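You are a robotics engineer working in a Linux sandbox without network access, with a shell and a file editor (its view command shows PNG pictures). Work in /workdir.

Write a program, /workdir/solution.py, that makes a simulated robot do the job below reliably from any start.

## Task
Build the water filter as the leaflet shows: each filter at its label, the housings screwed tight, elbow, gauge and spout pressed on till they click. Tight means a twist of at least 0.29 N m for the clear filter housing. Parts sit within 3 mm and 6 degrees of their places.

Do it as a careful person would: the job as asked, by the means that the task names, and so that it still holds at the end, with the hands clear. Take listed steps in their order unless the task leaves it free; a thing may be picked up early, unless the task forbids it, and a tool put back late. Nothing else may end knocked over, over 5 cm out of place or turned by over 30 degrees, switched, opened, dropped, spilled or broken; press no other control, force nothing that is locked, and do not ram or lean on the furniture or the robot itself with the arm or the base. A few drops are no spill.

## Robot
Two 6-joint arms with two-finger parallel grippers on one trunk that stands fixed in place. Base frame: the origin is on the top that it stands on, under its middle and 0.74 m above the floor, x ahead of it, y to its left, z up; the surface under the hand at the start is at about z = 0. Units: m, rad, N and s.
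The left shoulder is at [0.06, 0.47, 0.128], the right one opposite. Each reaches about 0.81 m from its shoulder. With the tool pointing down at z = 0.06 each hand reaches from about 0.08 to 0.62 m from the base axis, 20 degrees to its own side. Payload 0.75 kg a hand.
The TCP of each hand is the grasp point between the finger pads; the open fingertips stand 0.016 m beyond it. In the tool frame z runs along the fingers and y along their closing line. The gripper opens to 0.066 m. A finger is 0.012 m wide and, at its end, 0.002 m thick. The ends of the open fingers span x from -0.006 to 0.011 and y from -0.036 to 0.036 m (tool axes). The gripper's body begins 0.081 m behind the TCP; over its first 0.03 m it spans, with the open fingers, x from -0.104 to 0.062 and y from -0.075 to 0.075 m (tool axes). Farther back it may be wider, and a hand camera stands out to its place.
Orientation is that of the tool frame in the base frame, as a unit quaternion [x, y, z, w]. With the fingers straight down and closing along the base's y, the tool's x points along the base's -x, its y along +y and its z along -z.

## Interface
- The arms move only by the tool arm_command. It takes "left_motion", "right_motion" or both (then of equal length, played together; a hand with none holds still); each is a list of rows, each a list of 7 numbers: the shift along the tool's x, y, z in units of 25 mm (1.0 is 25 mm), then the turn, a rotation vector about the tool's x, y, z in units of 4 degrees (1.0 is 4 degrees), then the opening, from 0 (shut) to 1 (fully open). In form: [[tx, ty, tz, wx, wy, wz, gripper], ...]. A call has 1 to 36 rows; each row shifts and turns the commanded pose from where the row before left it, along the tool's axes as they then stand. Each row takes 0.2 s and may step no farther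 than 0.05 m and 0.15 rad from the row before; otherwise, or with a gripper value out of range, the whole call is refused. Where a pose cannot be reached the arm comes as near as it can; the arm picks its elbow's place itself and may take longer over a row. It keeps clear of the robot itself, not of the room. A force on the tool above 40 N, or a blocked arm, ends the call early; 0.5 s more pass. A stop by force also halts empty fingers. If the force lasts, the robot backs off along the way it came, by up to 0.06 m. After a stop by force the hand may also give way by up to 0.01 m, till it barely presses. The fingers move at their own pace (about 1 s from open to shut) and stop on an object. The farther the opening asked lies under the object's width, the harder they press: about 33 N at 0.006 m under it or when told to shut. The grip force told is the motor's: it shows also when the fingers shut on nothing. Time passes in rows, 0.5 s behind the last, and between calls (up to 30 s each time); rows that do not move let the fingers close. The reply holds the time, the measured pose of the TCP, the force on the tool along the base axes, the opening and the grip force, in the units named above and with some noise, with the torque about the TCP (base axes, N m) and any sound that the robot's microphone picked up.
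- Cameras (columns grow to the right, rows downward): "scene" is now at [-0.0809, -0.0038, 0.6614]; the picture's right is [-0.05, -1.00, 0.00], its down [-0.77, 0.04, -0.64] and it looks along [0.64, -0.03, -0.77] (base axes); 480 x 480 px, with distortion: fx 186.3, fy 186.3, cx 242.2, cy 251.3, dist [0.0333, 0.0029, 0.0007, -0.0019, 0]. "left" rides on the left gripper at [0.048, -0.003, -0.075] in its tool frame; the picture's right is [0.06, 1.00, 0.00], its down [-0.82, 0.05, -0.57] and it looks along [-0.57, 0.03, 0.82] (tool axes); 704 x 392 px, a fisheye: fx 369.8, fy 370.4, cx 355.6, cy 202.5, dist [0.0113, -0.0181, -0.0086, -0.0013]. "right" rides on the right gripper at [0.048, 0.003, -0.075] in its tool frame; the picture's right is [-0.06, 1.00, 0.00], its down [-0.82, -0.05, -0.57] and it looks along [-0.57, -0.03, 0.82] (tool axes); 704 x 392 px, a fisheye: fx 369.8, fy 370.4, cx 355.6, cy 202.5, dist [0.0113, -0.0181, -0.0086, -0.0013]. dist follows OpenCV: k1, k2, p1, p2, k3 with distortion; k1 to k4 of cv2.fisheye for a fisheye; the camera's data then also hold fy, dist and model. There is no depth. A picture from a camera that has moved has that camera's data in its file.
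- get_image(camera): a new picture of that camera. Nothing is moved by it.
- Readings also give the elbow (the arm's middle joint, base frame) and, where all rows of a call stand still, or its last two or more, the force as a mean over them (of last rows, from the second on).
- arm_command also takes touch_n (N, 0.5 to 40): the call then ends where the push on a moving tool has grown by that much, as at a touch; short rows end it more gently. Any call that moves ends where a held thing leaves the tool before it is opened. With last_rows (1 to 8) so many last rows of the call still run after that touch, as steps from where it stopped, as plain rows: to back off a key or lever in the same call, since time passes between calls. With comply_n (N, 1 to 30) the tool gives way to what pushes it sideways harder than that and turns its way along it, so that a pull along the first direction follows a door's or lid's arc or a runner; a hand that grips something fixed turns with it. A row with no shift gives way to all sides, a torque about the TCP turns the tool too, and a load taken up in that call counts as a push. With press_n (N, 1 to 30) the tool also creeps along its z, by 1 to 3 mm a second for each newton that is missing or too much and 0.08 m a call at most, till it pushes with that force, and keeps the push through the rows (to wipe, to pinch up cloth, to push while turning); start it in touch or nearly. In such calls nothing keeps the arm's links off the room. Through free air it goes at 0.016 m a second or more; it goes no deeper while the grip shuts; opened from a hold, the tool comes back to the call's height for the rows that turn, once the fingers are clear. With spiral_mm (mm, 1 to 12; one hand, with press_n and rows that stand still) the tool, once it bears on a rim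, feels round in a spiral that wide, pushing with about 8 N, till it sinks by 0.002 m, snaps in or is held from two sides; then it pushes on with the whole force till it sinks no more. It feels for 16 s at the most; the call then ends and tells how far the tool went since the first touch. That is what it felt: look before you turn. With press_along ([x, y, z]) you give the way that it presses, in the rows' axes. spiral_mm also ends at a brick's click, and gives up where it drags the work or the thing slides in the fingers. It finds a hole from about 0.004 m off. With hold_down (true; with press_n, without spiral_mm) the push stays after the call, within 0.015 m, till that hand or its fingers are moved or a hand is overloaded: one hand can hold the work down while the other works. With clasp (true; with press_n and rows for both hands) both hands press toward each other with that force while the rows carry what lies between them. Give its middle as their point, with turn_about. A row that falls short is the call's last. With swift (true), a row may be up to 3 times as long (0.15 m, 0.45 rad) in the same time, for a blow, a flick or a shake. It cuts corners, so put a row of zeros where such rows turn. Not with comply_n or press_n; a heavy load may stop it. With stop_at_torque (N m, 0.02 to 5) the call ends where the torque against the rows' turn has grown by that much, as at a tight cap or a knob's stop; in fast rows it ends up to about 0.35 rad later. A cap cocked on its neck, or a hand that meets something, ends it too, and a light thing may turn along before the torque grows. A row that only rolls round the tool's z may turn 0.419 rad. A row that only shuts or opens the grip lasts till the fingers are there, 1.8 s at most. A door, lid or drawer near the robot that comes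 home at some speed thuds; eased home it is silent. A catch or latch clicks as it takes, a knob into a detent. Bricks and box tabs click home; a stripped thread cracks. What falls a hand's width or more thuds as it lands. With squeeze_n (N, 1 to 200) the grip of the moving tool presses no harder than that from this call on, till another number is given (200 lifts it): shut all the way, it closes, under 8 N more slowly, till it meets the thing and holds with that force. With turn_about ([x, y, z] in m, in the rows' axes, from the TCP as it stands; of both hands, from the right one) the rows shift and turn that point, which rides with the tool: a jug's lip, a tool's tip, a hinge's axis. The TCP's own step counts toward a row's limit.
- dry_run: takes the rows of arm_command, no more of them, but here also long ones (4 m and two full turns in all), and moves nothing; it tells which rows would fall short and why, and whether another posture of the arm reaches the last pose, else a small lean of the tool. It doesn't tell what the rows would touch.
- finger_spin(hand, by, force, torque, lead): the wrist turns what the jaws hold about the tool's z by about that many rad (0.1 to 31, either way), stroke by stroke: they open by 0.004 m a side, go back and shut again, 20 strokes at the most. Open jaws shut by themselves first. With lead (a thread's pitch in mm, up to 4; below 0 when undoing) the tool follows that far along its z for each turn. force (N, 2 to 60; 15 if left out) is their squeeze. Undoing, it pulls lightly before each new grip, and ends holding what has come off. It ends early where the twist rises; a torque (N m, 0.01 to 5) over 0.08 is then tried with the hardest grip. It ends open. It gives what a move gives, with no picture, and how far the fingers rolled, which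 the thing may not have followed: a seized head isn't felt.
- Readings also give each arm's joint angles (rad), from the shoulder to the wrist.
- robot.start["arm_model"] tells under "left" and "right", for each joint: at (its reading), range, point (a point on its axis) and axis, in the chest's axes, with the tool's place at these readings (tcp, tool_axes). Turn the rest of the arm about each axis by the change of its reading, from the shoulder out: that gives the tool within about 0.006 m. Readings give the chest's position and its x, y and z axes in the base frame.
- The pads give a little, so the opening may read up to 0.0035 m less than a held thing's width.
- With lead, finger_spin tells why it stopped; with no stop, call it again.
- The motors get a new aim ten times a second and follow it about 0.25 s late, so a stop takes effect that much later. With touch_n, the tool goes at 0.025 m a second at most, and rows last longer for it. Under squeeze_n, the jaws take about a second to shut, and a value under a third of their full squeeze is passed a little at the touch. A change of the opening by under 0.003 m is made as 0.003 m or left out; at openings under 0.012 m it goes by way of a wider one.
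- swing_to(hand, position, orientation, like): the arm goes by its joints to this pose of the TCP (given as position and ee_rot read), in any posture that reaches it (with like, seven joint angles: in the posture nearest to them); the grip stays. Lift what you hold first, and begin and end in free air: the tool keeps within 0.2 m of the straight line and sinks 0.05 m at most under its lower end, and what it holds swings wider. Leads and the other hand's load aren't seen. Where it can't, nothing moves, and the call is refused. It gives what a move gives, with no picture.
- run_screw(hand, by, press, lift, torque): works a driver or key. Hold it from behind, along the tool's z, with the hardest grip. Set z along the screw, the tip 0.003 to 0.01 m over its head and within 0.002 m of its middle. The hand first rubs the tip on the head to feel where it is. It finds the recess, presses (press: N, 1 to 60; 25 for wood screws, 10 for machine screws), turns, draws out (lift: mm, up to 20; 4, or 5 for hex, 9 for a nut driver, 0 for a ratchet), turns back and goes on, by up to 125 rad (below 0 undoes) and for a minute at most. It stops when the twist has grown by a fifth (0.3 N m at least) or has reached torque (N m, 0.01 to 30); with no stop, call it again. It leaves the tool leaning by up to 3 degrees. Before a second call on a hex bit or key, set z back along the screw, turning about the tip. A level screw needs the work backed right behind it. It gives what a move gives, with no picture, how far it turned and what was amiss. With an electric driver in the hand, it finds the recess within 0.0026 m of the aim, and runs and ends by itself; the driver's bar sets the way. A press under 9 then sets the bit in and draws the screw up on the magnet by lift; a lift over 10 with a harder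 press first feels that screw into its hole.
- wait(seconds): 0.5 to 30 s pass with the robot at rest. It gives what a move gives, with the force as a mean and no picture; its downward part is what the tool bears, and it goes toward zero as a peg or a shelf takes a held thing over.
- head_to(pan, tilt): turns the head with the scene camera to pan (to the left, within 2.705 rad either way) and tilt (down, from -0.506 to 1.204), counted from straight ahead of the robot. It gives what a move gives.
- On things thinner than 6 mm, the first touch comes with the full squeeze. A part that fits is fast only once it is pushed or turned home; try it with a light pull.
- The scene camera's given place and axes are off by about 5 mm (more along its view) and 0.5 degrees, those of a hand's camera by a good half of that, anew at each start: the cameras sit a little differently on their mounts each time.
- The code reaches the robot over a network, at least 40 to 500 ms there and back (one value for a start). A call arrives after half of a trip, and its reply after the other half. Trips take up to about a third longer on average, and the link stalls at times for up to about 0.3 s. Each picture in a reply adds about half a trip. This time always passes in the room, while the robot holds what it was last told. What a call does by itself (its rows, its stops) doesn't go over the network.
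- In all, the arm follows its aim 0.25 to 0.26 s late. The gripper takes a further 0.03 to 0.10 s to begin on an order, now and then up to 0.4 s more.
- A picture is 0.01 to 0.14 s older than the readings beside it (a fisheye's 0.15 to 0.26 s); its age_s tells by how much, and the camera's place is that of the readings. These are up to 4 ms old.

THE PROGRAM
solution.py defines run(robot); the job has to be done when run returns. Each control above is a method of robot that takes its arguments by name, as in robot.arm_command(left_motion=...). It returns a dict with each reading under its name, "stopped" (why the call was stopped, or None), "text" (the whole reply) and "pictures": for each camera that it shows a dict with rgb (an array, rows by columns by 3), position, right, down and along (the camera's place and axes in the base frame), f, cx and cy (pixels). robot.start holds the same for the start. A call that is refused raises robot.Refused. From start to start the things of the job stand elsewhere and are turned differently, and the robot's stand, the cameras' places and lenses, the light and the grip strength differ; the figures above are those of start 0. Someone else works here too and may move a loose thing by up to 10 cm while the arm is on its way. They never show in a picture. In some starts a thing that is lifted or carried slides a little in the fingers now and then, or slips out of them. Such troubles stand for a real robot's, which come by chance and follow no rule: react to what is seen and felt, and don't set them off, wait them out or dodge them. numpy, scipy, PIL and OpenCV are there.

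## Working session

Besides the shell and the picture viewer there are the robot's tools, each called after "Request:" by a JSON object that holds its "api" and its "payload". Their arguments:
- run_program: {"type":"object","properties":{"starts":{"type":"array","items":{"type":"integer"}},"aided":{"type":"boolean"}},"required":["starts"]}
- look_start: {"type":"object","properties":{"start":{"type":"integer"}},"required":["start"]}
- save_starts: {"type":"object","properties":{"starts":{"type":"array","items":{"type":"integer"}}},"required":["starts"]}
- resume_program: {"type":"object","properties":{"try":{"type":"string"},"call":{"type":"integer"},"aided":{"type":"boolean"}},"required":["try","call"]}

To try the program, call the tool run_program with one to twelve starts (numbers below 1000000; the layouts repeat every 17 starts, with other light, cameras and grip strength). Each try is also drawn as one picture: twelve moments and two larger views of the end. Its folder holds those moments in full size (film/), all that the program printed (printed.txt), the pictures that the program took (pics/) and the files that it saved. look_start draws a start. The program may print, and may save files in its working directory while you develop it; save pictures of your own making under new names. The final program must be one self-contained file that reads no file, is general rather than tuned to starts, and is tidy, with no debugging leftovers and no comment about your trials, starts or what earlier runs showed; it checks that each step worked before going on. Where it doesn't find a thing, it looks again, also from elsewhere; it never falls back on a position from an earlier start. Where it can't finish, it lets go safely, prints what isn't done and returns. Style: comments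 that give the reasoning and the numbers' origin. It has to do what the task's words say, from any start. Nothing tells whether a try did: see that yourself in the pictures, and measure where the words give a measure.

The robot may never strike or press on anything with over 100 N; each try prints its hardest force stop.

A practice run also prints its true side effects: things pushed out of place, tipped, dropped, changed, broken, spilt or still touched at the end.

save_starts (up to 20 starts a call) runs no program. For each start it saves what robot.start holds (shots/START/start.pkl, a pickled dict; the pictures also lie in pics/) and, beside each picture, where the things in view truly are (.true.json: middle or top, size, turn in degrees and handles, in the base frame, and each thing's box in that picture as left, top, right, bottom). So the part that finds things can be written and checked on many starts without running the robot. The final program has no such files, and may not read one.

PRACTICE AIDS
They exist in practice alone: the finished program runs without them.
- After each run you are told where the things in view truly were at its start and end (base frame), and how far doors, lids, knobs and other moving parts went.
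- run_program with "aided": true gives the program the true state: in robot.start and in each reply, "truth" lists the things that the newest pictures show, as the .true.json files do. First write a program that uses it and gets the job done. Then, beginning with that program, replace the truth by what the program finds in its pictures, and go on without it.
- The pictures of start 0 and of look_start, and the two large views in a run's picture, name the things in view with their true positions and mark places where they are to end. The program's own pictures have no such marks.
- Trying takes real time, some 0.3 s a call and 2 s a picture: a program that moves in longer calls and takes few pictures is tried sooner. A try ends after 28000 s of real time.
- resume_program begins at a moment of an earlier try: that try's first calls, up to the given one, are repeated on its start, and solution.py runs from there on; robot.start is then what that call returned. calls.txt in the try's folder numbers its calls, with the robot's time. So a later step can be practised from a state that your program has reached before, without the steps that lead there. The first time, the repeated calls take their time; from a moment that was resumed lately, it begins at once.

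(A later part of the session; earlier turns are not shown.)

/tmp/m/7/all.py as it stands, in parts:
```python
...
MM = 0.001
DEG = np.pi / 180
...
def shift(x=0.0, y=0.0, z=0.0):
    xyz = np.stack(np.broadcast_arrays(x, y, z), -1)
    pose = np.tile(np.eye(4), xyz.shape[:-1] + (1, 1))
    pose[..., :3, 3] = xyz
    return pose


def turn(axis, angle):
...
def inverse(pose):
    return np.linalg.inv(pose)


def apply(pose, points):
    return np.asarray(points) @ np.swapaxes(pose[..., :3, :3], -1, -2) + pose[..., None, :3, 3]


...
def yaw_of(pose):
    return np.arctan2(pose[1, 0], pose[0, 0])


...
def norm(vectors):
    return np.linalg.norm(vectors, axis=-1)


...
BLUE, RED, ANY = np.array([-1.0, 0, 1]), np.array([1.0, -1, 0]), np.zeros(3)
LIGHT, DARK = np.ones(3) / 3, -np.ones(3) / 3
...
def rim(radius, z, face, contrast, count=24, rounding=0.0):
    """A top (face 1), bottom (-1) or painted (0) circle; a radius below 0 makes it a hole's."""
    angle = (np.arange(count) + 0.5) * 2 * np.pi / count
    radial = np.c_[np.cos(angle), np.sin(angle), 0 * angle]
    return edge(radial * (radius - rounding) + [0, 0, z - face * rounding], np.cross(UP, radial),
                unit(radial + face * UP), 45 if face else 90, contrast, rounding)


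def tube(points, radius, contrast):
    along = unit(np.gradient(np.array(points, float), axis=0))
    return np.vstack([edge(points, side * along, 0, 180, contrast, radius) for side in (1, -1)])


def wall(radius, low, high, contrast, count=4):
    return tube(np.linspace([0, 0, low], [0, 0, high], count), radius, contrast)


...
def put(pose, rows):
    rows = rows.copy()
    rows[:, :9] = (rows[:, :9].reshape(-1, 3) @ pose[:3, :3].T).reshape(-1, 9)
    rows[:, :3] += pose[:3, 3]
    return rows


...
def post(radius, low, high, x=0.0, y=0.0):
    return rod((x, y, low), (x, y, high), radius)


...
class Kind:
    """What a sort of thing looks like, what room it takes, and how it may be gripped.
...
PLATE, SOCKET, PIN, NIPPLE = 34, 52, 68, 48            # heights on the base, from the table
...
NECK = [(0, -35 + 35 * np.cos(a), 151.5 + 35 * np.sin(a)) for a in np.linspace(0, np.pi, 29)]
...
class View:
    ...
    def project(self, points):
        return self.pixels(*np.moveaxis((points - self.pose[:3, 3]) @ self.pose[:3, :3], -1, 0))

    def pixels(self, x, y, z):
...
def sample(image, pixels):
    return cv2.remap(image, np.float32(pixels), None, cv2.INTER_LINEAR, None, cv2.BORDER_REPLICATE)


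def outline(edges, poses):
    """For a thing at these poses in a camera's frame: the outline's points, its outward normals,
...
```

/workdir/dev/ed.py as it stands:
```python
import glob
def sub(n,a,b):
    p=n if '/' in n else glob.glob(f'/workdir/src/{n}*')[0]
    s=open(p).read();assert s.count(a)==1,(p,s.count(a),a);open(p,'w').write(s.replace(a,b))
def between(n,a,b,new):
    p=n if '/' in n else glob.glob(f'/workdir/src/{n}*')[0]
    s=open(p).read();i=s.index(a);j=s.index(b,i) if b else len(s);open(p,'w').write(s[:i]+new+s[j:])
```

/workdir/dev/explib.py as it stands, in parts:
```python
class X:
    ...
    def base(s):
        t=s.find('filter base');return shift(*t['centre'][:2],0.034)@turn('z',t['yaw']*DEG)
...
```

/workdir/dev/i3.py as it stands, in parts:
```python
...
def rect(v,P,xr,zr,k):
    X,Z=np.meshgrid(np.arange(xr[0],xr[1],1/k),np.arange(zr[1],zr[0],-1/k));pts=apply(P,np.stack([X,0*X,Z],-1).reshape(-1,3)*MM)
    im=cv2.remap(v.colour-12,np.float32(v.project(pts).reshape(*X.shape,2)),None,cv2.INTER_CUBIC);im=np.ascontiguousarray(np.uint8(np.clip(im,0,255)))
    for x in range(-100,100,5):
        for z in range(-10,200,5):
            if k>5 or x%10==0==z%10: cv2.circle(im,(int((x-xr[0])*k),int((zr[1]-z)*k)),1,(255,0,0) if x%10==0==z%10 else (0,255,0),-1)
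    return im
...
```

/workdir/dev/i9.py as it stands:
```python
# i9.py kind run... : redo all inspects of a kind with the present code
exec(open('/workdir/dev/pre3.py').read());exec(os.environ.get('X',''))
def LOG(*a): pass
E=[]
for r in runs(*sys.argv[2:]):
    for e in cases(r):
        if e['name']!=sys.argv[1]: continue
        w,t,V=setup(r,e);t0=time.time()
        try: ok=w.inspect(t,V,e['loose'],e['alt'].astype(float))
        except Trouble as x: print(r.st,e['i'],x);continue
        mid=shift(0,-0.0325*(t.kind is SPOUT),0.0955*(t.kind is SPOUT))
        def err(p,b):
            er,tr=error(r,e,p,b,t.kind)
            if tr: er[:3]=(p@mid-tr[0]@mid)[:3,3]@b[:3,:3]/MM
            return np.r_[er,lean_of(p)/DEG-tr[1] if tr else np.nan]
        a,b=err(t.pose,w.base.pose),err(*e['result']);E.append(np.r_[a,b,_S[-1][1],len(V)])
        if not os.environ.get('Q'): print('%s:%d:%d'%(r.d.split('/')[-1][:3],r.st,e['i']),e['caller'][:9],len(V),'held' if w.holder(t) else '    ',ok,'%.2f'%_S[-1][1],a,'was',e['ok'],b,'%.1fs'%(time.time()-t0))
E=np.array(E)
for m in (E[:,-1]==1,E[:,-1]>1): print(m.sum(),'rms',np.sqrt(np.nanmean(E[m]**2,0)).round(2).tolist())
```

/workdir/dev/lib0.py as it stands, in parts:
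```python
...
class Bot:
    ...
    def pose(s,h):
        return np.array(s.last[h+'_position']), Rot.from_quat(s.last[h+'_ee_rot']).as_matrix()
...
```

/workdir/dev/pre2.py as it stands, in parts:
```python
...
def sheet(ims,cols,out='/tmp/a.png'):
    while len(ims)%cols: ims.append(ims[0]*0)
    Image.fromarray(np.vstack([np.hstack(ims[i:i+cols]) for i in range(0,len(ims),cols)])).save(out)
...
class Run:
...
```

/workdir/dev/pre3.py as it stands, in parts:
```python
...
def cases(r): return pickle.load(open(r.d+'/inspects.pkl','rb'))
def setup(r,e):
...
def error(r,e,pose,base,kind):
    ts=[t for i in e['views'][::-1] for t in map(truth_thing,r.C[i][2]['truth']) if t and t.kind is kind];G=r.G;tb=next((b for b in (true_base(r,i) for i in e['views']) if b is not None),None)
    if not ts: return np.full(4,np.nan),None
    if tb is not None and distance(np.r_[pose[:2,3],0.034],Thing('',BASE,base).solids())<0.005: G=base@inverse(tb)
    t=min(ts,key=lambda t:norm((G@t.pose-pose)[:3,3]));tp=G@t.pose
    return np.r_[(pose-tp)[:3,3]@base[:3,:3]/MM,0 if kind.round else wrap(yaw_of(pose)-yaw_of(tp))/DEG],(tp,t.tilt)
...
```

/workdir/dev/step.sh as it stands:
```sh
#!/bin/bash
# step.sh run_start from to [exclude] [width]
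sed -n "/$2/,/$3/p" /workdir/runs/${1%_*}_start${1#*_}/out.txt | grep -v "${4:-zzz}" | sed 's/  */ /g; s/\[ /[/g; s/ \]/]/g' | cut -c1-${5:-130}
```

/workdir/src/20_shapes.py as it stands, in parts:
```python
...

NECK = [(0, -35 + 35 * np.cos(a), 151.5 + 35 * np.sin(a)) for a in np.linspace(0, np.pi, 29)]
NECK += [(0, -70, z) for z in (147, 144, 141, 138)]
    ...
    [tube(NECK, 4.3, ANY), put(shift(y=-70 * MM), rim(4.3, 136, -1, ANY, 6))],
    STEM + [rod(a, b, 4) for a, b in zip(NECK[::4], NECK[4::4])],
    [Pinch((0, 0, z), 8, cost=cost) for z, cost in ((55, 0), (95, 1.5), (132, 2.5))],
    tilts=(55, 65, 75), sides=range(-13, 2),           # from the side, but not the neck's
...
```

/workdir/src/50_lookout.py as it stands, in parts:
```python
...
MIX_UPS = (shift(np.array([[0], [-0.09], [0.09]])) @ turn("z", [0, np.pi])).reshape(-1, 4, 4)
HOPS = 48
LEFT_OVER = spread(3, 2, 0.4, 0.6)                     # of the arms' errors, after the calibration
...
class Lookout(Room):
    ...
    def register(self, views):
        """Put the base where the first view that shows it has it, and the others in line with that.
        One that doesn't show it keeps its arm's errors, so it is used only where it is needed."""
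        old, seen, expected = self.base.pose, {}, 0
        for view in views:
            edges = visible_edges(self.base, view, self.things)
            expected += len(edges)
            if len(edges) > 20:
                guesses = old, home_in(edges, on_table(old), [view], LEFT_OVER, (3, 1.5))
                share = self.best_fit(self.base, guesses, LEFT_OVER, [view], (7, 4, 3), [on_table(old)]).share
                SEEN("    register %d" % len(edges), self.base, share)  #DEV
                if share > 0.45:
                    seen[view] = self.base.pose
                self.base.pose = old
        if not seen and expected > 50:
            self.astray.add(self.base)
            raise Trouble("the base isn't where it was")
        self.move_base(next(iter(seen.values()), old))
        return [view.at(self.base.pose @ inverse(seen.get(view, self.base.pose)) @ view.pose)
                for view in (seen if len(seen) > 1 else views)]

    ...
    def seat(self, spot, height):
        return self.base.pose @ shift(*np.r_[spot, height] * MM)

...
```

View /tmp/a.png

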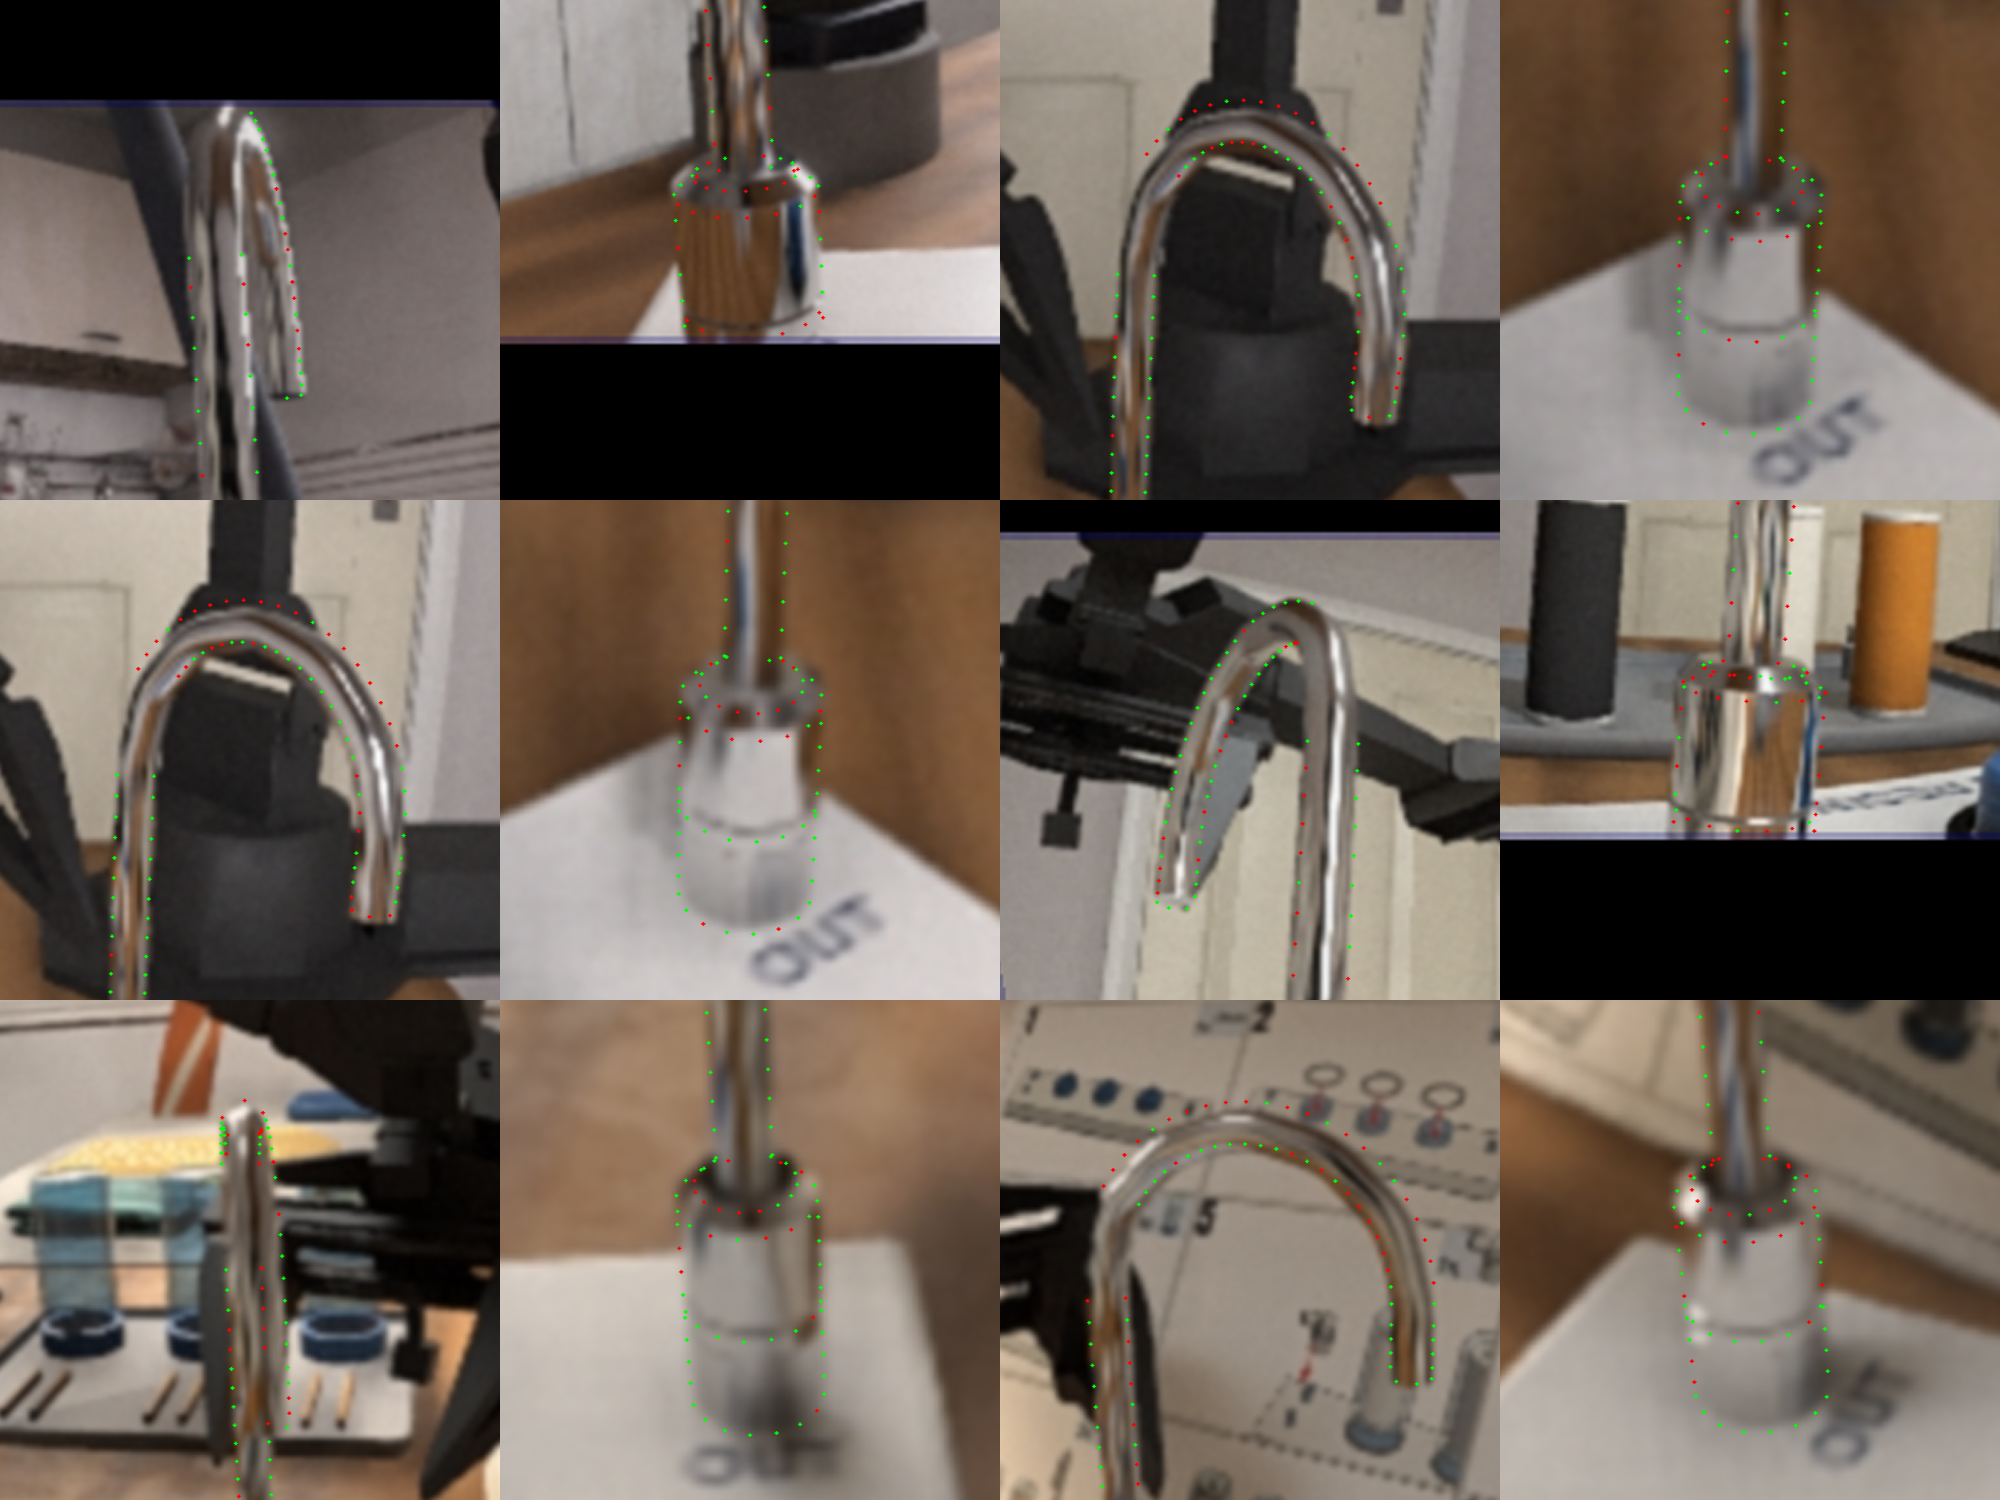

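```bash
cd /workdir; cat src/40_room.py; grep -n "def yaw_of" -A12 src/10_geom.py
```

```text
# ------------------------------------------------------------------ ways through the room
# Choices are made by cost: about 1 for a mild drawback, infinite for the impossible.

# The table, the wall behind it, and the scene camera's pole with its foot.
FURNITURE = [box((-200, 750), (-900, 900), (-100, 0)), box((745, 900), (-900, 900), (0, 900)),
             post(62, 0, 35), post(38, 0, 700)]
TALLEST = 200                                          # mm: the spout in its tray
CEILING, RUNG = 0.43, 0.012                            # how high a hand may climb, and in what steps
SWERVES = shift(*np.vstack([np.zeros(3)] + [AROUND[::3, :3, 0] * way * MM for way in (8, 16)]).T)
# Bulges of a way across, in waist, shoulder and elbow: they lead round the pole and the other arm.
DETOURS = sorted(lattice((0, -0.25, 0.25, -0.5, 0.5), (0, -0.3), (0, 0.4), [0], [0], [0]), key=norm)
SLIDE = 24 * MM                                        # how far a load may slide down in the fingers
AIM = 22 * DEG                                         # from the tool's z, just over the fingertips


class Room:
    """What is known to stand where, and how the arms get about between it."""

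    def __init__(self, robot):
        self.link = Link(robot)
        self.arms = [Arm(self.link, side) for side in ("left", "right")]
        self.things = []
        self.unseen = [box((185, 750), (-600, 600), (0, TALLEST))]    # taken as full till looked at

    def other(self, arm):
        return self.arms[arm is self.arms[0]]

    def holder(self, thing):
        return next((arm for arm in self.arms if arm.held is thing), None)

    def solids(self, *without):
        held = [arm.held for arm in self.arms]
        return FURNITURE + self.unseen + [
            solid for thing in self.things if thing not in (*without, *held) for solid in thing.solids()]

    def effort(self, arm, q):
        """The cost of postures: a long way there, a twisted or straight wrist, a straight elbow,
        or having given trouble before."""
        cost = (0.2 * np.abs(q - arm.q).max(-1) + 0.4 * np.abs(q[..., 3])
                + 3 * np.maximum(0.6 - q[..., 4], 0) + 8 * np.maximum(0.6 + arm.crook - q[..., 2], 0)
                + sum(2 * (np.abs(q - bad).max(-1) < 0.4) for bad in arm.shunned))
        unfolded = norm((arm.bones(q)[2] - arm.shoulder)[..., :2]) > 0.15
        return np.where(unfolded, cost, np.inf)

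    def crowd(self, cost, arm, postures, solids, gap=None, least=4 * MM, ample=15 * MM):
        """Add to each cost what the tightest of its postures costs."""
        room = np.where(np.isfinite(cost), ample, 0)
        for q in postures:
            room[np.isnan(q[..., 0])] = 0
            left = room > least
            if left.any():
                room[left] = np.minimum(room[left], arm.clearance(q[left], solids, gap, load=False))
        return np.where(room > least, cost + 3 * ((ample - room) / (ample - least)) ** 2, np.inf)

    @staticmethod
    def climb(arm, q, solids, gap):
        """Postures from q upward as far as is free, and the room at each. Where something is
        overhead, or the end of the reach draws the hand toward something, it swerves."""
        path, room, tool = [q], [arm.clearance(q, solids, gap)], arm.tool_at(q)
        enough = min(room[0], 12 * MM) - 0.5 * MM
        for height in np.arange(tool[2, 3] + RUNG, CEILING, RUNG):
            tool[:3, 3] = *arm.tool_at(path[-1])[:2, 3], height
            choices = np.clip(arm.joints_near(SWERVES @ tool), path[-1] - 0.2, path[-1] + 0.2)
            free = arm.clearance(choices[:1], solids, gap)
            if free[0] < enough:
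                free = np.minimum(arm.clearance(choices, solids, gap), enough + 3 * MM)
            if free.max() < min(3 * MM, room[0] - MM):     # going up or down is that exact
                break
            path.append(choices[free.argmax()])
            room.append(free.max())
        return np.array(path), np.array(room)

    def route(self, arm, goal):
        """Rows of joint angles: up, across as low as is clear, and down; or None."""
        solids, gap = self.solids() + self.other(arm).burdened(), None if arm.held else OPEN
        (up, up_room), (down, down_room) = (self.climb(arm, q, solids, gap) for q in (arm.q, goal))
        heights = [arm.tool_at(leg)[:, 2, 3] for leg in (up, down)]
        levels = [*np.arange(min(heights[0][0], heights[1][0]), CEILING, 3 * RUNG), CEILING]
        for detour, slide in itertools.product(DETOURS, (SLIDE, 0) if arm.held else (0,)):
            for level in levels[::-4][::-1] if detour.any() else levels:
                i, j = (np.abs(leg - level).argmin() for leg in heights)
                count = int((np.abs(up[i] - down[j]) + 2 * np.abs(detour)) @ [40, 30, 25, 12, 12, 6]) + 2
                across = np.linspace(up[i], down[j], count)
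                across = np.clip(across + np.outer(np.sin(np.linspace(0, np.pi, count)), detour), *arm.ends.T)
                room = arm.clearance(across, solids, gap)
                if slide:
                    load = apply(shift(z=-slide) @ arm.tool_at(across) @ arm.hold, arm.held.kind.skin)
                    room = np.minimum(room, distance(load, solids).min(1) + 12 * MM)
                # 15 mm are wanted, and nearer the ends what can be gained from the room there.
                gain = (2 * np.arange(count) - 1) * MM
                if (room >= np.minimum(np.minimum(room[0] + gain, room[-1] + gain[::-1]), 15 * MM)).all():
                    if detour.any() or (arm.held and not slide): LOG("  detour", detour, slide)  #DEV
                    return self.pace(arm, np.vstack([up[:i], across, down[:j][::-1]]),
                                     np.r_[up_room[:i], room, down_room[:j][::-1]])
        LOG("  no route", arm.side, room.min() / MM, len(up), len(down), "from", arm.q, "to", goal, "ends", up_room[0] / MM, down_room[0] / MM)  #DEV
        return None

    @staticmethod
    def pace(arm, path, room):
        """Cut a path into rows: within a row's limits, and the shorter the less room there is."""
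        tools = arm.tool_at(path)
        steps = np.array([to_vector(step) for step in inverse(tools[:-1]) @ tools[1:]])
        speed = np.clip(np.minimum(room[:-1], room[1:]) / 0.03, 0.35, 1)
        rows = np.max([norm(steps[:, :3]) / 0.038 / speed, norm(steps[:, 3:]) / 0.125,
                       np.abs(np.diff(path, axis=0)).max(1) / 0.16], 0)
        rows = np.r_[0, np.cumsum(rows + 1e-9)]
        ticks = np.linspace(0, rows[-1], int(rows[-1]) + 2)[1:]
        return np.transpose([np.interp(ticks, rows, joint) for joint in path.T])

    def go(self, arm, goal, rest=2):
        """Move to a posture; the rest at the end outlasts the age of the next picture."""
        path, arm.goal = self.route(arm, goal), goal
        if path is None:
            self.park(self.other(arm))
            path = self.route(arm, goal)
        self.travel(arm, path, rest)

    @staticmethod
    def travel(arm, path, rest):
        if path is None:
            raise Trouble(f"no clear way for the {arm.side} arm")
        arm.follow(path, rest)
        if norm((arm.tool - arm.tool_at(path[-1]))[:3, 3]) > 0.02:
            raise Trouble(f"the {arm.side} arm fell short")

    def park(self, arm):
        """Straight ahead of its shoulder and over everything, out of the scene camera's way."""
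        goal = arm.joints_near(pinch((300, arm.shoulder[1] / MM, 280), 0, 0))
        if np.abs(goal - arm.q).max() > 0.1:
            self.travel(arm, self.route(arm, goal), 0)

    def make_room(self, arm, postures):
        if arm.clearance(np.array(postures), self.other(arm).burdened(), OPEN).min() < 20 * MM:
            self.park(self.other(arm))

    def face(self, arm, marks, span, elevation, azimuths=range(360), roll=0, subject=None, coming=()):
        """Point a hand's camera at some marks, from as near to the given span and directions (degrees)
        as can be, clear of the other arm in its coming postures. Gives whether it could."""
        choices = lattice(range(0, 360, 20), (20, 32, 44, 56, 68, 78), (1, 1.25, 1.6))
        around, down, farther = choices.T
        eyes = (shift(*np.mean(marks, 0)) @ turn("z", around * DEG) @ turn("y", (90 + down) * DEG)
                @ shift(z=-span * farther))
        q = arm.joints_for(eyes @ turn("z", roll * DEG) @ turn("y", AIM) @ shift(*-arm.eye()[:3, 3]))
        cost = self.effort(arm, q) + 5 * (farther - 1) + np.abs(down - elevation) / 15
        cost += np.abs(wrap((around[:, None] - azimuths) * DEG)).min(1) / (25 * DEG)
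        cost = self.crowd(cost, arm, [q], self.solids(), OPEN, 16 * MM, 30 * MM)
        other = self.other(arm)
        cost = self.crowd(cost, arm, [q], sum(map(other.burdened, coming), other.burdened()), OPEN, 25 * MM, 39 * MM)
        left = np.argsort(cost)[:80]
        screens = [solid for thing in self.things if thing is not subject for solid in thing.solids()]
        screens += [solid for posture in list(coming) or [other.q] for solid in other.solids(posture)]
        sight = in_sight(np.array(marks), eyes[left, None, :3, 3], screens).mean(1)
        cost[left] += 10 * (1 - sight)
        for best in sorted(left, key=cost.item)[:6]:
            path = self.route(arm, q[best]) if np.isfinite(cost[best]) else None
            if path is not None:
                LOG("  face", arm.side, choices[best], "cost %.1f" % cost[best])  #DEV
                arm.gap, arm.goal = OPEN, q[best]
                self.travel(arm, path, 2)
                return True
        LOG("  face", arm.side, "NONE")  #DEV
        return False

58:def yaw_of(pose):
59-    return np.arctan2(pose[1, 0], pose[0, 0])
60-
61-
62-def lean_of(pose):
63-    return np.arccos(np.clip(pose[2, 2], -1, 1))
64-
65-
66-def on_table(pose):
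67-    return shift(*pose[:2, 3]) @ turn("z", yaw_of(pose))
68-
69-
70-def wrap(angle):
```

```bash
cd /workdir; cat > dev/k2.py <<'E'
exec(open('/workdir/dev/pre3.py').read())
def LOG(*a): pass
S=np.arange(-5,5.01,0.1);acc={};rect=[]
def add(key,v,pose,edges):
    P,N,A,sh=outline(edges,(inverse(v.pose)@pose)[None]);sh=sh[0]
    pix=v.pixels(*(P[:,0,:,None]+N[:,0,:,None]*S*MM));col=sample(v.colour,pix);g=norm(np.gradient(col,axis=1));g=g/(g.mean(1,keepdims=True)+0.5)
    sh&=(sample(v.clear,pix)>0).all(1)
    if sh.any(): acc.setdefault(key,[]).append(g[sh].mean(0))
for st in (17,21,24,25,29,33):
    r=Run('022',st);e=[e for e in cases(r) if e['name']=='spout'][-1];w,t,V=setup(r,e)
    V=w.register(V);er,tr=error(r,e,t.pose,w.base.pose,t.kind);t.pose=w.seat((170,0),PLATE)@turn('z',yaw_of(inverse(w.base.pose)@tr[0]))
    for v in V:
        c=apply(inverse(t.pose),[v.pose[:3,3]])[0]
        add('collar',v,t.pose,wall(11,3,36,ANY,20));add('stem',v,t.pose,wall(4.3,50,110,ANY,20))
        for z,R,f in((0,11,-1),(20,11,-1),(40,11,-1),(43,8,-1)): add('front %d'%z,v,t.pose,rim(R,z,f,ANY,40)[[k for k in range(40) if np.cos((k+.5)*np.pi/20-np.arctan2(c[1],c[0]))>0.75]])
        add('back 43',v,t.pose,rim(8,43,0,ANY,40)[[k for k in range(40) if -0.8<np.cos((k+.5)*np.pi/20-np.arctan2(c[1],c[0]))<-0.2]])
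        if abs(c[0])>0.6*norm(c[:2]):
            yy,zz=np.meshgrid(np.arange(-85,15,0.1),np.arange(200,120,-0.1));P=apply(t.pose,np.c_[0*yy.ravel(),yy.ravel(),zz.ravel()]*MM)
            im=np.uint8(np.clip(sample(v.colour,v.project(P).reshape(*yy.shape,2)),0,255))
            for a in np.linspace(0,np.pi,19):
                for R in(30.7,35,39.3): cv2.circle(im,(int((50+R*np.cos(a))*10),int((50-R*np.sin(a))*10)),4,(0,255,0),-1)
            for z in(135,140): cv2.circle(im,(150,(200-z)*10),4,(255,0,0),-1)
            rect.append(cv2.resize(im,(500,400),interpolation=cv2.INTER_AREA))
for k,g in acc.items():
    g=np.mean(g,0);print(k,len(acc[k]),'peak %.1f'%S[g.argmax()],g[::5])
sheet(rect,4)
E
export OMP_NUM_THREADS=1 OPENBLAS_NUM_THREADS=1; python3 dev/k2.py
```

```text
collar 15 peak -0.1 [0.7 0.7 0.8 0.9 1.  1.1 1.  1.1 1.2 1.3 1.3 1.1 0.7 0.4 0.3 0.3 0.3 0.3 0.3 0.3 0.3]
stem 17 peak -2.8 [1.3 1.3 1.3 1.2 1.3 1.2 1.2 1.1 1.  1.2 1.2 1.  0.7 0.4 0.3 0.2 0.2 0.2 0.2 0.3 0.3]
front 40 15 peak -1.3 [1.6 1.  0.5 0.3 0.4 0.9 1.6 2.2 2.1 1.3 0.7 0.4 0.4 0.4 0.4 0.4 0.4 0.4 0.4 0.4 0.4]
front 43 15 peak 2.7 [0.6 0.7 0.9 0.9 0.7 0.6 0.7 1.2 1.1 0.7 0.4 0.2 0.3 0.6 1.2 1.7 1.6 1.2 0.7 0.4 0.3]
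back 43 15 peak 1.2 [0.6 0.6 0.5 0.6 0.6 0.7 0.6 0.6 0.6 0.8 1.1 1.3 1.5 1.5 1.1 0.7 0.6 0.4 0.3 0.4 0.4]
front 0 12 peak -0.7 [0.5 0.4 0.4 0.4 0.3 0.3 0.5 1.  1.3 1.3 1.  0.7 0.5 0.6 0.7 0.7 0.7 0.7 0.8 0.8 0.8]
front 20 12 peak -2.5 [0.2 0.2 0.3 0.7 1.4 1.6 1.2 0.8 1.3 1.5 0.8 0.4 0.5 0.7 0.7 0.5 0.4 0.4 0.3 0.4 0.4]
```

View /tmp/a.png

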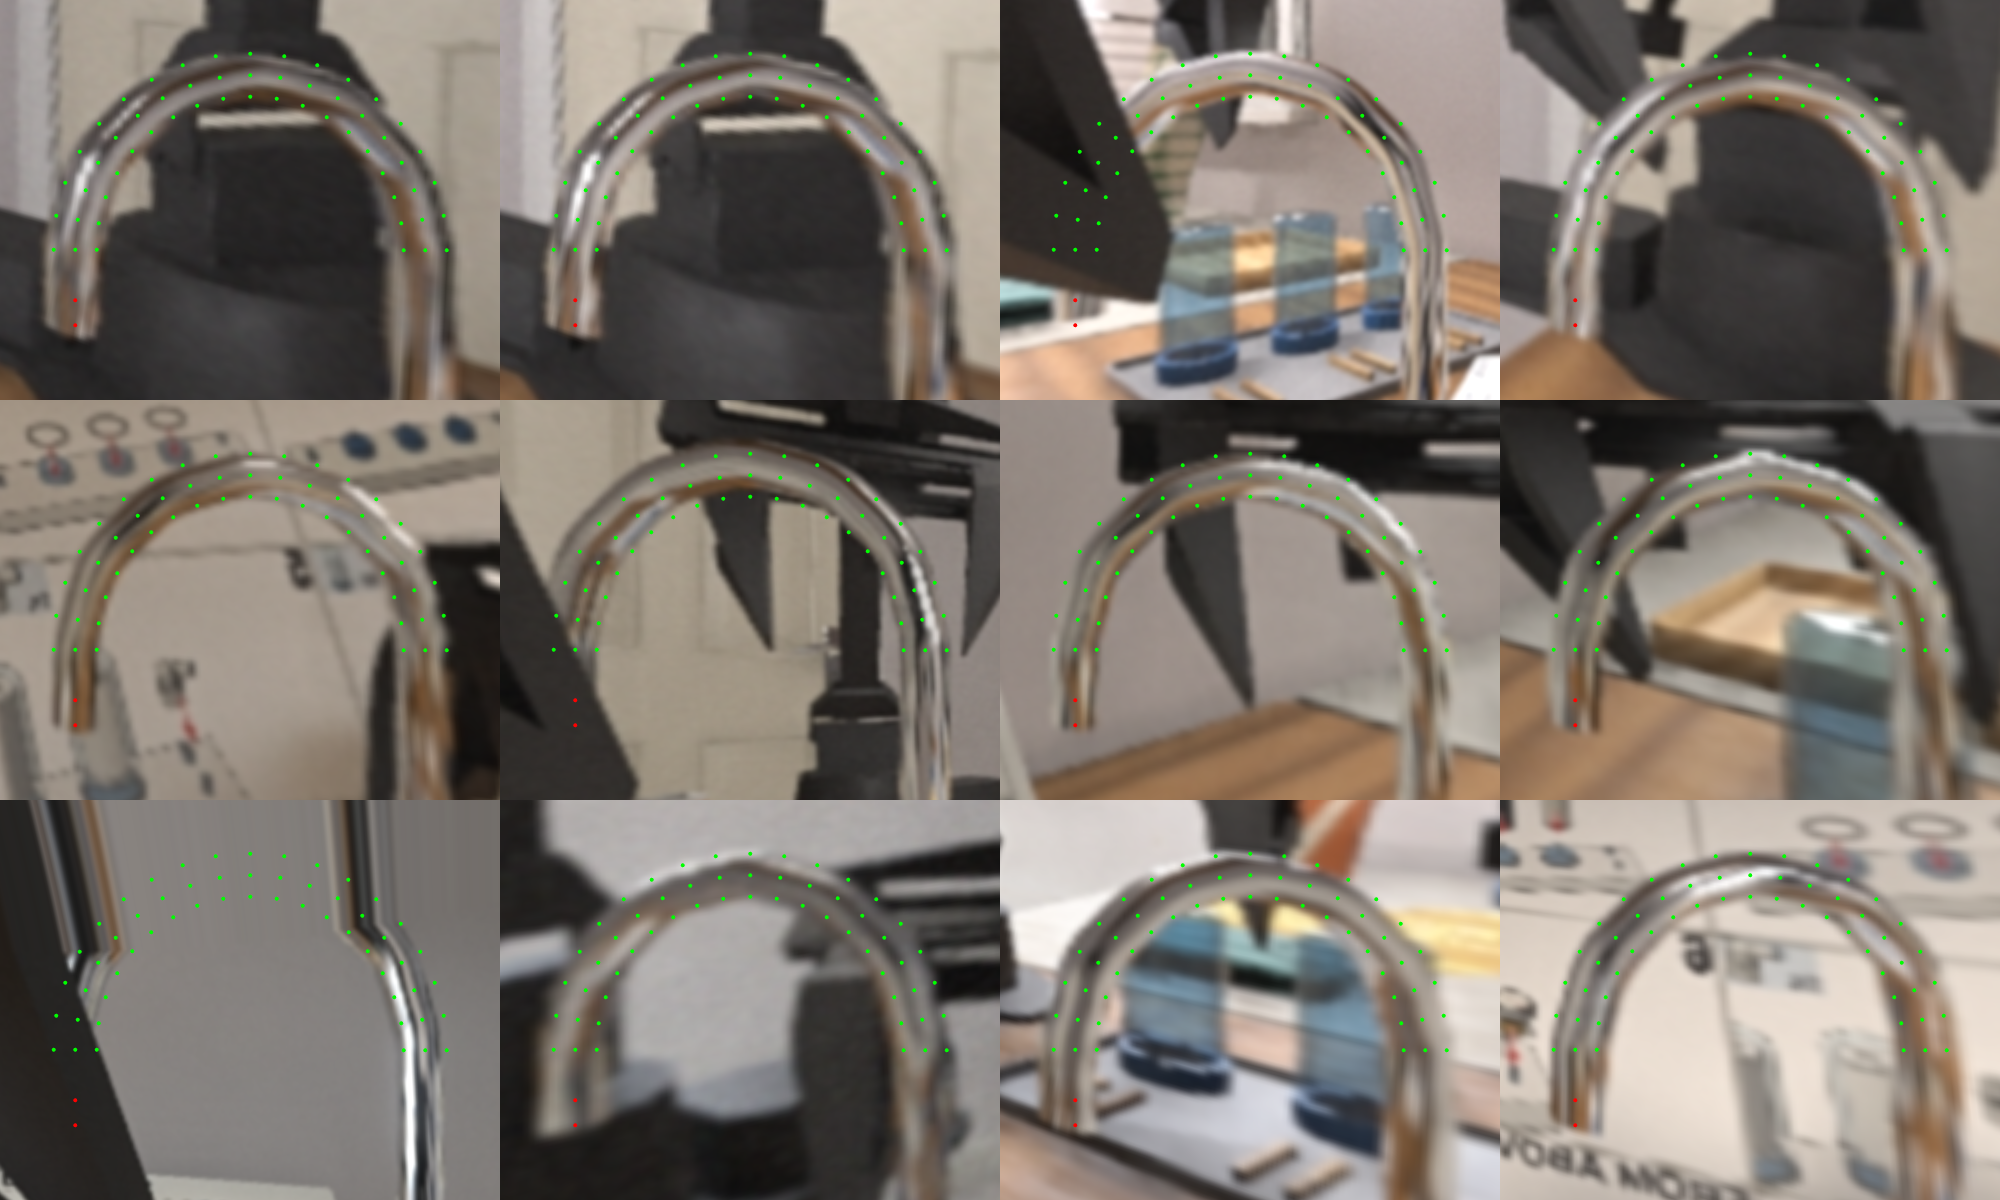

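```bash
cd /workdir; python3 - <<'E'
exec(open('dev/ed.py').read())
between('20','NECK = [','    STEM + [rod','''NECK = [(0, -35 + 34.7 * np.cos(a), 150 + 34.7 * np.sin(a)) for a in np.linspace(0, np.pi, 29)]
NECK += [(0, -70, z) for z in (146, 143, 140, 137)]
DROOP = 5.3 * DEG                                      # till it has clicked, it leans toward its neck
STEM = [post(11, 0, 41), post(8, 41, 44), post(4, 44, 150)]
SPOUT = Kind(
    [wall(11, 3, 38, ANY, 12), rim(11, 0.7, -1, ANY, 16), rim(11, 20.6, -1, DARK, 16),
     rim(11, 22.8, -1, LIGHT, 16), rim(11, 41.5, 0, ANY, 16), rim(8, 44.5, 0, ANY, 16),
     wall(4.5, 48, 146, ANY, 20)],
    [tube(NECK, 4.5, ANY), put(shift(y=-70 * MM), rim(4.5, 135, -1, ANY, 6))],
''')
sub('20','((55, 0), (95, 1.5), (132, 2.5))','((58, 0), (95, 1.5), (132, 2.5))')
sub('50','seen if len(seen) > 1 else views','seen if len(seen) > DROP else views')
sub('50','HOPS = 48','HOPS = 48;DROP=1')
sub('dev/i9.py',"np.sqrt(np.nanmean(E[m]**2,0))","np.sqrt(np.nanmean(np.clip(E[m],-8,8)**2,0))")
E
export OMP_NUM_THREADS=1 OPENBLAS_NUM_THREADS=1 Q=1; for x in "HOPS=4;DROP=9" "HOPS=4" "DROP=9" "pass"; do echo "$x"; done | xargs -d'\n' -P2 -I{} sh -c 'o=$(X="{}" python3 dev/i9.py spout 022); echo "{}\n$o"'
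```

```text
HOPS=4\n16 rms [2.65, 1.98, 1.59, 3.19, 2.57, 2.44, 3.24, 2.1, 3.43, 2.3, 0.73, 1.0]
56 rms [1.05, 0.9, 0.68, 1.13, 0.68, 1.88, 1.94, 1.19, 1.8, 0.63, 0.76, 3.0]
HOPS=4;DROP=9\n16 rms [2.65, 1.98, 1.59, 3.19, 2.57, 2.44, 3.24, 2.1, 3.43, 2.3, 0.73, 1.0]
56 rms [0.94, 0.94, 0.75, 0.99, 0.7, 1.88, 1.94, 1.19, 1.8, 0.63, 0.75, 3.0]
pass\n16 rms [2.16, 1.92, 1.51, 2.77, 2.49, 2.44, 3.24, 2.1, 3.43, 2.3, 0.76, 1.0]
56 rms [0.86, 0.86, 0.66, 1.27, 0.65, 1.88, 1.94, 1.19, 1.8, 0.63, 0.77, 3.0]
DROP=9\n16 rms [2.16, 1.92, 1.51, 2.77, 2.49, 2.44, 3.24, 2.1, 3.43, 2.3, 0.76, 1.0]
56 rms [1.0, 0.87, 0.72, 1.35, 0.59, 1.88, 1.94, 1.19, 1.8, 0.63, 0.76, 3.0]
```

```bash
cd /workdir; export OMP_NUM_THREADS=1 OPENBLAS_NUM_THREADS=1; python3 - <<'E'
exec(open('dev/ed.py').read())
sub('dev/i9.py',"if not os.environ.get('Q'):","if not ok or np.abs(a).max()>float(os.environ.get('Q',0)):")
E
export Q=1.8; for x in "HOPS=4;DROP=9" "pass"; do echo "$x"; done | xargs -d'\n' -P2 -I{} sh -c 'o=$(X="{}" python3 dev/i9.py spout 022); echo "{}\n$o"'; dev/step.sh 022_21 "STEP spout 0" "END" "register\|creep\|neck\|face" 150 | tail -62
```

```text
HOPS=4;DROP=9\n022:17:324 come_to 1      True 0.75 [-3.6 -0.1  0.8  2.  -0.1] was True [-5.8  1.1  1.1 -1.8  0.4] 0.1s
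022:21:252 inspect_l 3 held True 0.80 [ 3.4  1.6 -0.7  1.2 -0.7] was True [-0.8 -1.4 -2.1 -1.3 -0.7] 0.6s
022:21:260 take_and_ 3 held True 0.82 [ 1.9 -0.2  0.3  0.8 -0.3] was True [ 0.  -1.4 -1.3 -0.2 -0. ] 0.2s
022:21:317 take_and_ 3 held True 0.72 [-2.2 -0.5  0.2 -5.  -0.4] was True [ 0.  -1.4  1.  -0.8  0.1] 0.3s
022:24:296 inspect_l 3 held True 0.79 [-0.2  0.2  1.3 -0.   2.5] was True [-1.6 -4.1  0.5  0.3  0.3] 0.6s
022:24:306 inspect_l 3 held True 0.78 [ 0.3  0.9  0.8 -0.4  2.5] was True [-1.2 -3.5 -0.9  0.2  0.2] 0.6s
022:24:321 come_to 1 held True 0.78 [2.4 0.4 1.  0.8 0.4] was True [ 0.3 -5.6  4.3  1.8  0. ] 0.3s
022:25:289 come_to 1      True 0.82 [-2.2 -2.1 -2.4 -5.1  0.7] was True [ 0.1  1.5 -3.2  0.3  0.5] 0.1s
022:26:279 inspect_l 3 held True 0.59 [-2.1  0.2  0.8 -2.5  0.5] was True [-3.7 -0.  -0.5 -3.6 -0.1] 0.6s
022:26:303 come_to 1 held True 0.55 [-7.1 -2.1 -2.2 -4.7  1. ] was False [ 0.7 -2.8 -2.7 -4.1  1.5] 0.2s
022:26:306 come_to 1 held True 0.62 [ 3.  -1.3 -2.3 -2.8  3.3] was False [ 1.3 -2.  -2.4 -1.1  1.9] 0.3s
022:26:308 inspect_l 1 held True 0.73 [-3.6 -2.9  1.1 -6.2 -0.4] was True [-4.6 -2.7 -0.6 -6.3 -0.6] 0.2s
022:27:327 come_to 1      True 0.82 [ 0.6  2.3  1.9  0.1 -0.9] was True [ 0.4  5.5  0.1  1.6 -0.9] 0.1s
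022:27:369 come_to 1 held True 0.61 [ 2.3  3.6 -0.8 -3.5  3.3] was True [ 2.3  3.2  0.1 -2.5  2.2] 0.3s
022:27:380 come_to 1 held True 0.57 [ 2.3  1.3 -2.8 -3.9  4.6] was False [-2.4 -0.4  1.9 -4.7  2.9] 0.2s
022:27:382 inspect_l 1 held True 0.74 [-1.2  1.5  1.4 -5.6  7.6] was True [-1.9  3.5 -0.6 -5.8  8.6] 0.2s
022:29:246 inspect_l 3 held True 0.64 [ 0.6  1.1  1.2  1.9 -1.1] was True [ 0.3  0.4  1.3 -0.8  0.1] 0.6s
022:29:260 inspect_l 3 held True 0.76 [ 1.9 -1.2  0.4  0.7 -0.4] was True [-1.5 -0.6  0.6  0.1 -0.8] 0.7s
022:33:238 come_to 1      True 0.70 [-0.8 -4.2 -1.6  2.   0.3] was True [-0.5 -5.3 -0.7 -3.8  0.4] 0.1s
022:33:306 let_go 3      True 0.74 [ 0.7 -1.8 -0.2 -0.3  0.1] was True [ 1.1 -2.3 -0.6 -0.6  0.4] 0.7s
022:33:324 take_and_ 3 held True 0.77 [ 0.1 -2.  -0.3  0.4  0.2] was True [-0.9 -1.3 -1.1 -0.4  0.5] 0.2s
16 rms [2.65, 1.98, 1.59, 3.19, 2.57, 2.44, 3.24, 2.1, 3.43, 2.3, 0.73, 1.0]
56 rms [0.94, 0.94, 0.75, 0.99, 0.7, 1.88, 1.94, 1.19, 1.8, 0.63, 0.75, 3.0]
pass\n022:17:324 come_to 1      True 0.75 [-3.6 -0.1  0.8  2.  -0.1] was True [-5.8  1.1  1.1 -1.8  0.4] 0.3s
022:21:218 come_to 1      True 0.77 [ 2.  -0.  -1.4  1.1  0.2] was True [ 3.3 -0.1 -3.3  2.4  0.4] 0.2s
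022:21:260 take_and_ 3 held True 0.82 [ 1.9 -0.3  0.1  0.6 -0. ] was True [ 0.  -1.4 -1.3 -0.2 -0. ] 0.5s
022:21:317 take_and_ 3 held True 0.73 [-3.5 -0.1  0.2 -8.  -0.6] was True [ 0.  -1.4  1.  -0.8  0.1] 0.6s
022:24:296 inspect_l 3 held True 0.82 [-0.2  0.1  1.2 -0.   2.3] was True [-1.6 -4.1  0.5  0.3  0.3] 0.7s
022:24:306 inspect_l 3 held True 0.82 [ 0.3  0.7  0.8 -0.3  2.4] was True [-1.2 -3.5 -0.9  0.2  0.2] 0.8s
022:24:321 come_to 1 held True 0.78 [2.4 0.4 1.  0.8 0.4] was True [ 0.3 -5.6  4.3  1.8  0. ] 0.4s
022:25:289 come_to 1      True 0.82 [-2.2 -2.1 -2.4 -5.1  0.7] was True [ 0.1  1.5 -3.2  0.3  0.5] 0.3s
022:25:299 come_to 1 held True 0.79 [-0.2 -2.4  2.9  0.6  0. ] was True [ 0.6  4.9 -0.8  5.6  0.3] 0.2s
022:26:303 come_to 1 held True 0.73 [ 0.7 -2.4  0.1 -1.7  1. ] was False [ 0.7 -2.8 -2.7 -4.1  1.5] 0.5s
022:26:306 come_to 1 held True 0.67 [ 0.3 -2.3  0.5 -0.1  1.9] was False [ 1.3 -2.  -2.4 -1.1  1.9] 0.7s
022:26:308 inspect_l 1 held True 0.77 [-1.4 -3.  -0.8 -6.2  0.9] was True [-4.6 -2.7 -0.6 -6.3 -0.6] 0.3s
022:27:327 come_to 1      True 0.84 [ 0.7  2.1  1.9 -0.  -0.9] was True [ 0.4  5.5  0.1  1.6 -0.9] 0.2s
022:27:369 come_to 1 held True 0.69 [ 3.1  3.   3.  -0.9  4.4] was True [ 2.3  3.2  0.1 -2.5  2.2] 0.5s
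022:27:380 come_to 1 held True 0.64 [5.1 1.4 1.  3.7 3.7] was False [-2.4 -0.4  1.9 -4.7  2.9] 0.6s
022:27:382 inspect_l 1 held True 0.75 [-1.2  1.5  1.3 -5.6  7.6] was True [-1.9  3.5 -0.6 -5.8  8.6] 0.4s
022:29:282 let_go 3      True 0.78 [ 0.4 -0.5  1.2  2.1  0.7] was True [-1.1 -0.   0.3  2.6  0.8] 0.9s
022:33:238 come_to 1      True 0.73 [-2.1 -2.9  1.6  1.6  0.3] was True [-0.5 -5.3 -0.7 -3.8  0.4] 0.3s
022:33:324 take_and_ 3 held True 0.76 [ 0.1 -2.  -0.2  0.6  0.2] was True [-0.9 -1.3 -1.1 -0.4  0.5] 0.6s
16 rms [2.16, 1.92, 1.51, 2.77, 2.49, 2.44, 3.24, 2.1, 3.43, 2.3, 0.76, 1.0]
56 rms [0.86, 0.86, 0.66, 1.27, 0.65, 1.88, 1.94, 1.19, 1.8, 0.63, 0.77, 3.0]
[216 356s] STEP spout 0
[216 356s] plan spout right grip 6 -2 turn 0 [inf 3.7]
[218 362s] inspect 1 spout 0.72 at [438.1 -364.7 1.2] lean 3.4 yaw 92.8 ERR [-3.1 -1.8 -3.1] 2.4 tilt 3
[224 371s] gripped gap 7.9 32.7 [4.6 -0.2 -0.1]
[227 380s] detour [-0.2 -0.3 0. 0. 0. 0.] 0.024
[232 389s] inspect 3 onbase spout 0.70 at [172. -3.2 80.7] lean 1.4 yaw -3.8 ERR [-2.4 -3.4 -1.8] -0.8
[242 402s] inspect 3 onbase spout 0.74 at [170.5 1.4 51.7] lean 0.2 yaw 1.2 ERR [-0. -3.2 -3.4] 0.2 tilt 1
[242 402s] station 52 miss [0.6 -1.4 -0.3]
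[252 413s] inspect 3 onbase spout 0.71 at [170.7 -0.6 52.5] lean 0.1 yaw -1.3 ERR [-0.5 -3. -2.6] -0.3 tilt 1
[252 413s] station 52 miss [-0.9 -0. 0.5]
[260 422s] inspect 3 onbase spout 0.73 at [170. -0.3 34.6] lean 0.7 yaw 0.8 ERR [0.6 -1.9 -1.5] -0.2 tilt 1
[261 424s] press 6 [-0.1 0. -1.4] [0.8 1.4 8.7]
[262 426s] press 9 [-0.2 0.7 -1.3] [-0.3 -0.6 13.5]
[263 427s] press 12 [-0.2 1.1 -1.6] [0.8 1.2 19.8]
[264 429s] press 15 [-0.6 1.4 -3.7] [-0.3 -1. 19.4]
[265 430s] press 18 [0.5 3.1 -7.1] [2.1 2.5 21.8]
[266 432s] press 21 [1.6 2.3 -13.8] [0.6 2.4 21.7]
[274 440s] inspect 3 onbase spout 0.78 at [172.2 2.3 35.] lean 5.7 yaw 1.4 ERR [4.4 0.7 -0.7] 0.4 tilt 5
[274 440s] plan turn spout right grip 0 -6 stroke -1 of -1 [6.9 3.7]
[280 452s] inspect 3 onbase spout 0.71 at [171.7 3.6 34.4] lean 5.6 yaw 1.1 ERR [3.9 2. -1.3] 0.1 tilt 5
[288 464s] gripped gap 7.9 33.1 [1.9 1.4 -0.6]
[293 469s] inspect 3 onbase spout 0.70 at [169.7 -0.1 36.8] lean 2.2 yaw -15.1 ERR [1.8 -9.6 -1.5] -3.1 tilt 3
[301 480s] inspect 3 onbase spout 0.66 at [170. 0.7 37.] lean 5.1 yaw -7.6 ERR [-4.7 -2.7 0.3] 0.4 tilt 5
[301 480s] plan turn spout right grip 0 -6 stroke 8 of 8 [7. 3.7]
[307 488s] inspect 3 onbase spout 0.75 at [170.3 0.8 37.2] lean 5.2 yaw -8.4 ERR [-4.4 -2.6 0.5] -0.4 tilt 5
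[311 495s] gripped gap 7.9 32.7 [-1. -4.2 1.]
[317 501s] inspect 3 onbase spout 0.74 at [169.6 0.2 38.] lean 1.1 yaw 2.2 ERR [2.1 -1.3 0.9] -1.8 tilt 1
[322 506s] inspect 3 onbase spout 0.75 at [170.7 1.1 36.7] lean 2.5 yaw -0.8 ERR [2.8 -1.2 0.6] -2.8 tilt 1
[324 510s] press 6 [-0.1 -0.2 -0.3] [-0.8 -1.9 6.5]
[325 512s] press 9 [-0. -0.2 -0.5] [-2.1 -1.4 10.5]
[326 513s] press 12 [-0.1 -0.1 -0.5] [-1.4 -1.6 14.]
[327 515s] press 15 [-0. 0.1 -0.6] [-2.1 -3.7 17.4]
[328 516s] >> arm_command {} ['heard: snap'] 
[328 516s] press 18 [-0.5 1.2 -1.7] [-3.4 -1.6 19.6]
[336 526s] inspect 3 onbase spout 0.72 at [170. -0. 35.6] lean 0.2 yaw 133.7 ERR [0. -0.7 2.1] 132.7
[336 526s] plan turn spout right grip 6 -11 stroke -90 of -134 [12.3 7.7]
[342 536s] inspect 3 onbase spout 0.72 at [171.8 3.4 31.7] lean 0.3 yaw 1.6 ERR [1.8 2.7 -1.8] 0.6
[348 550s] gripped gap 7.9 32.7 [-1.3 -1.2 6.1]
[356 561s] inspect 3 onbase spout 0.73 at [171.8 2.1 33.3] lean 0.7 yaw 0.7 ERR [1.8 1.4 -0.2] -0.3
[358 569s] END 0
```

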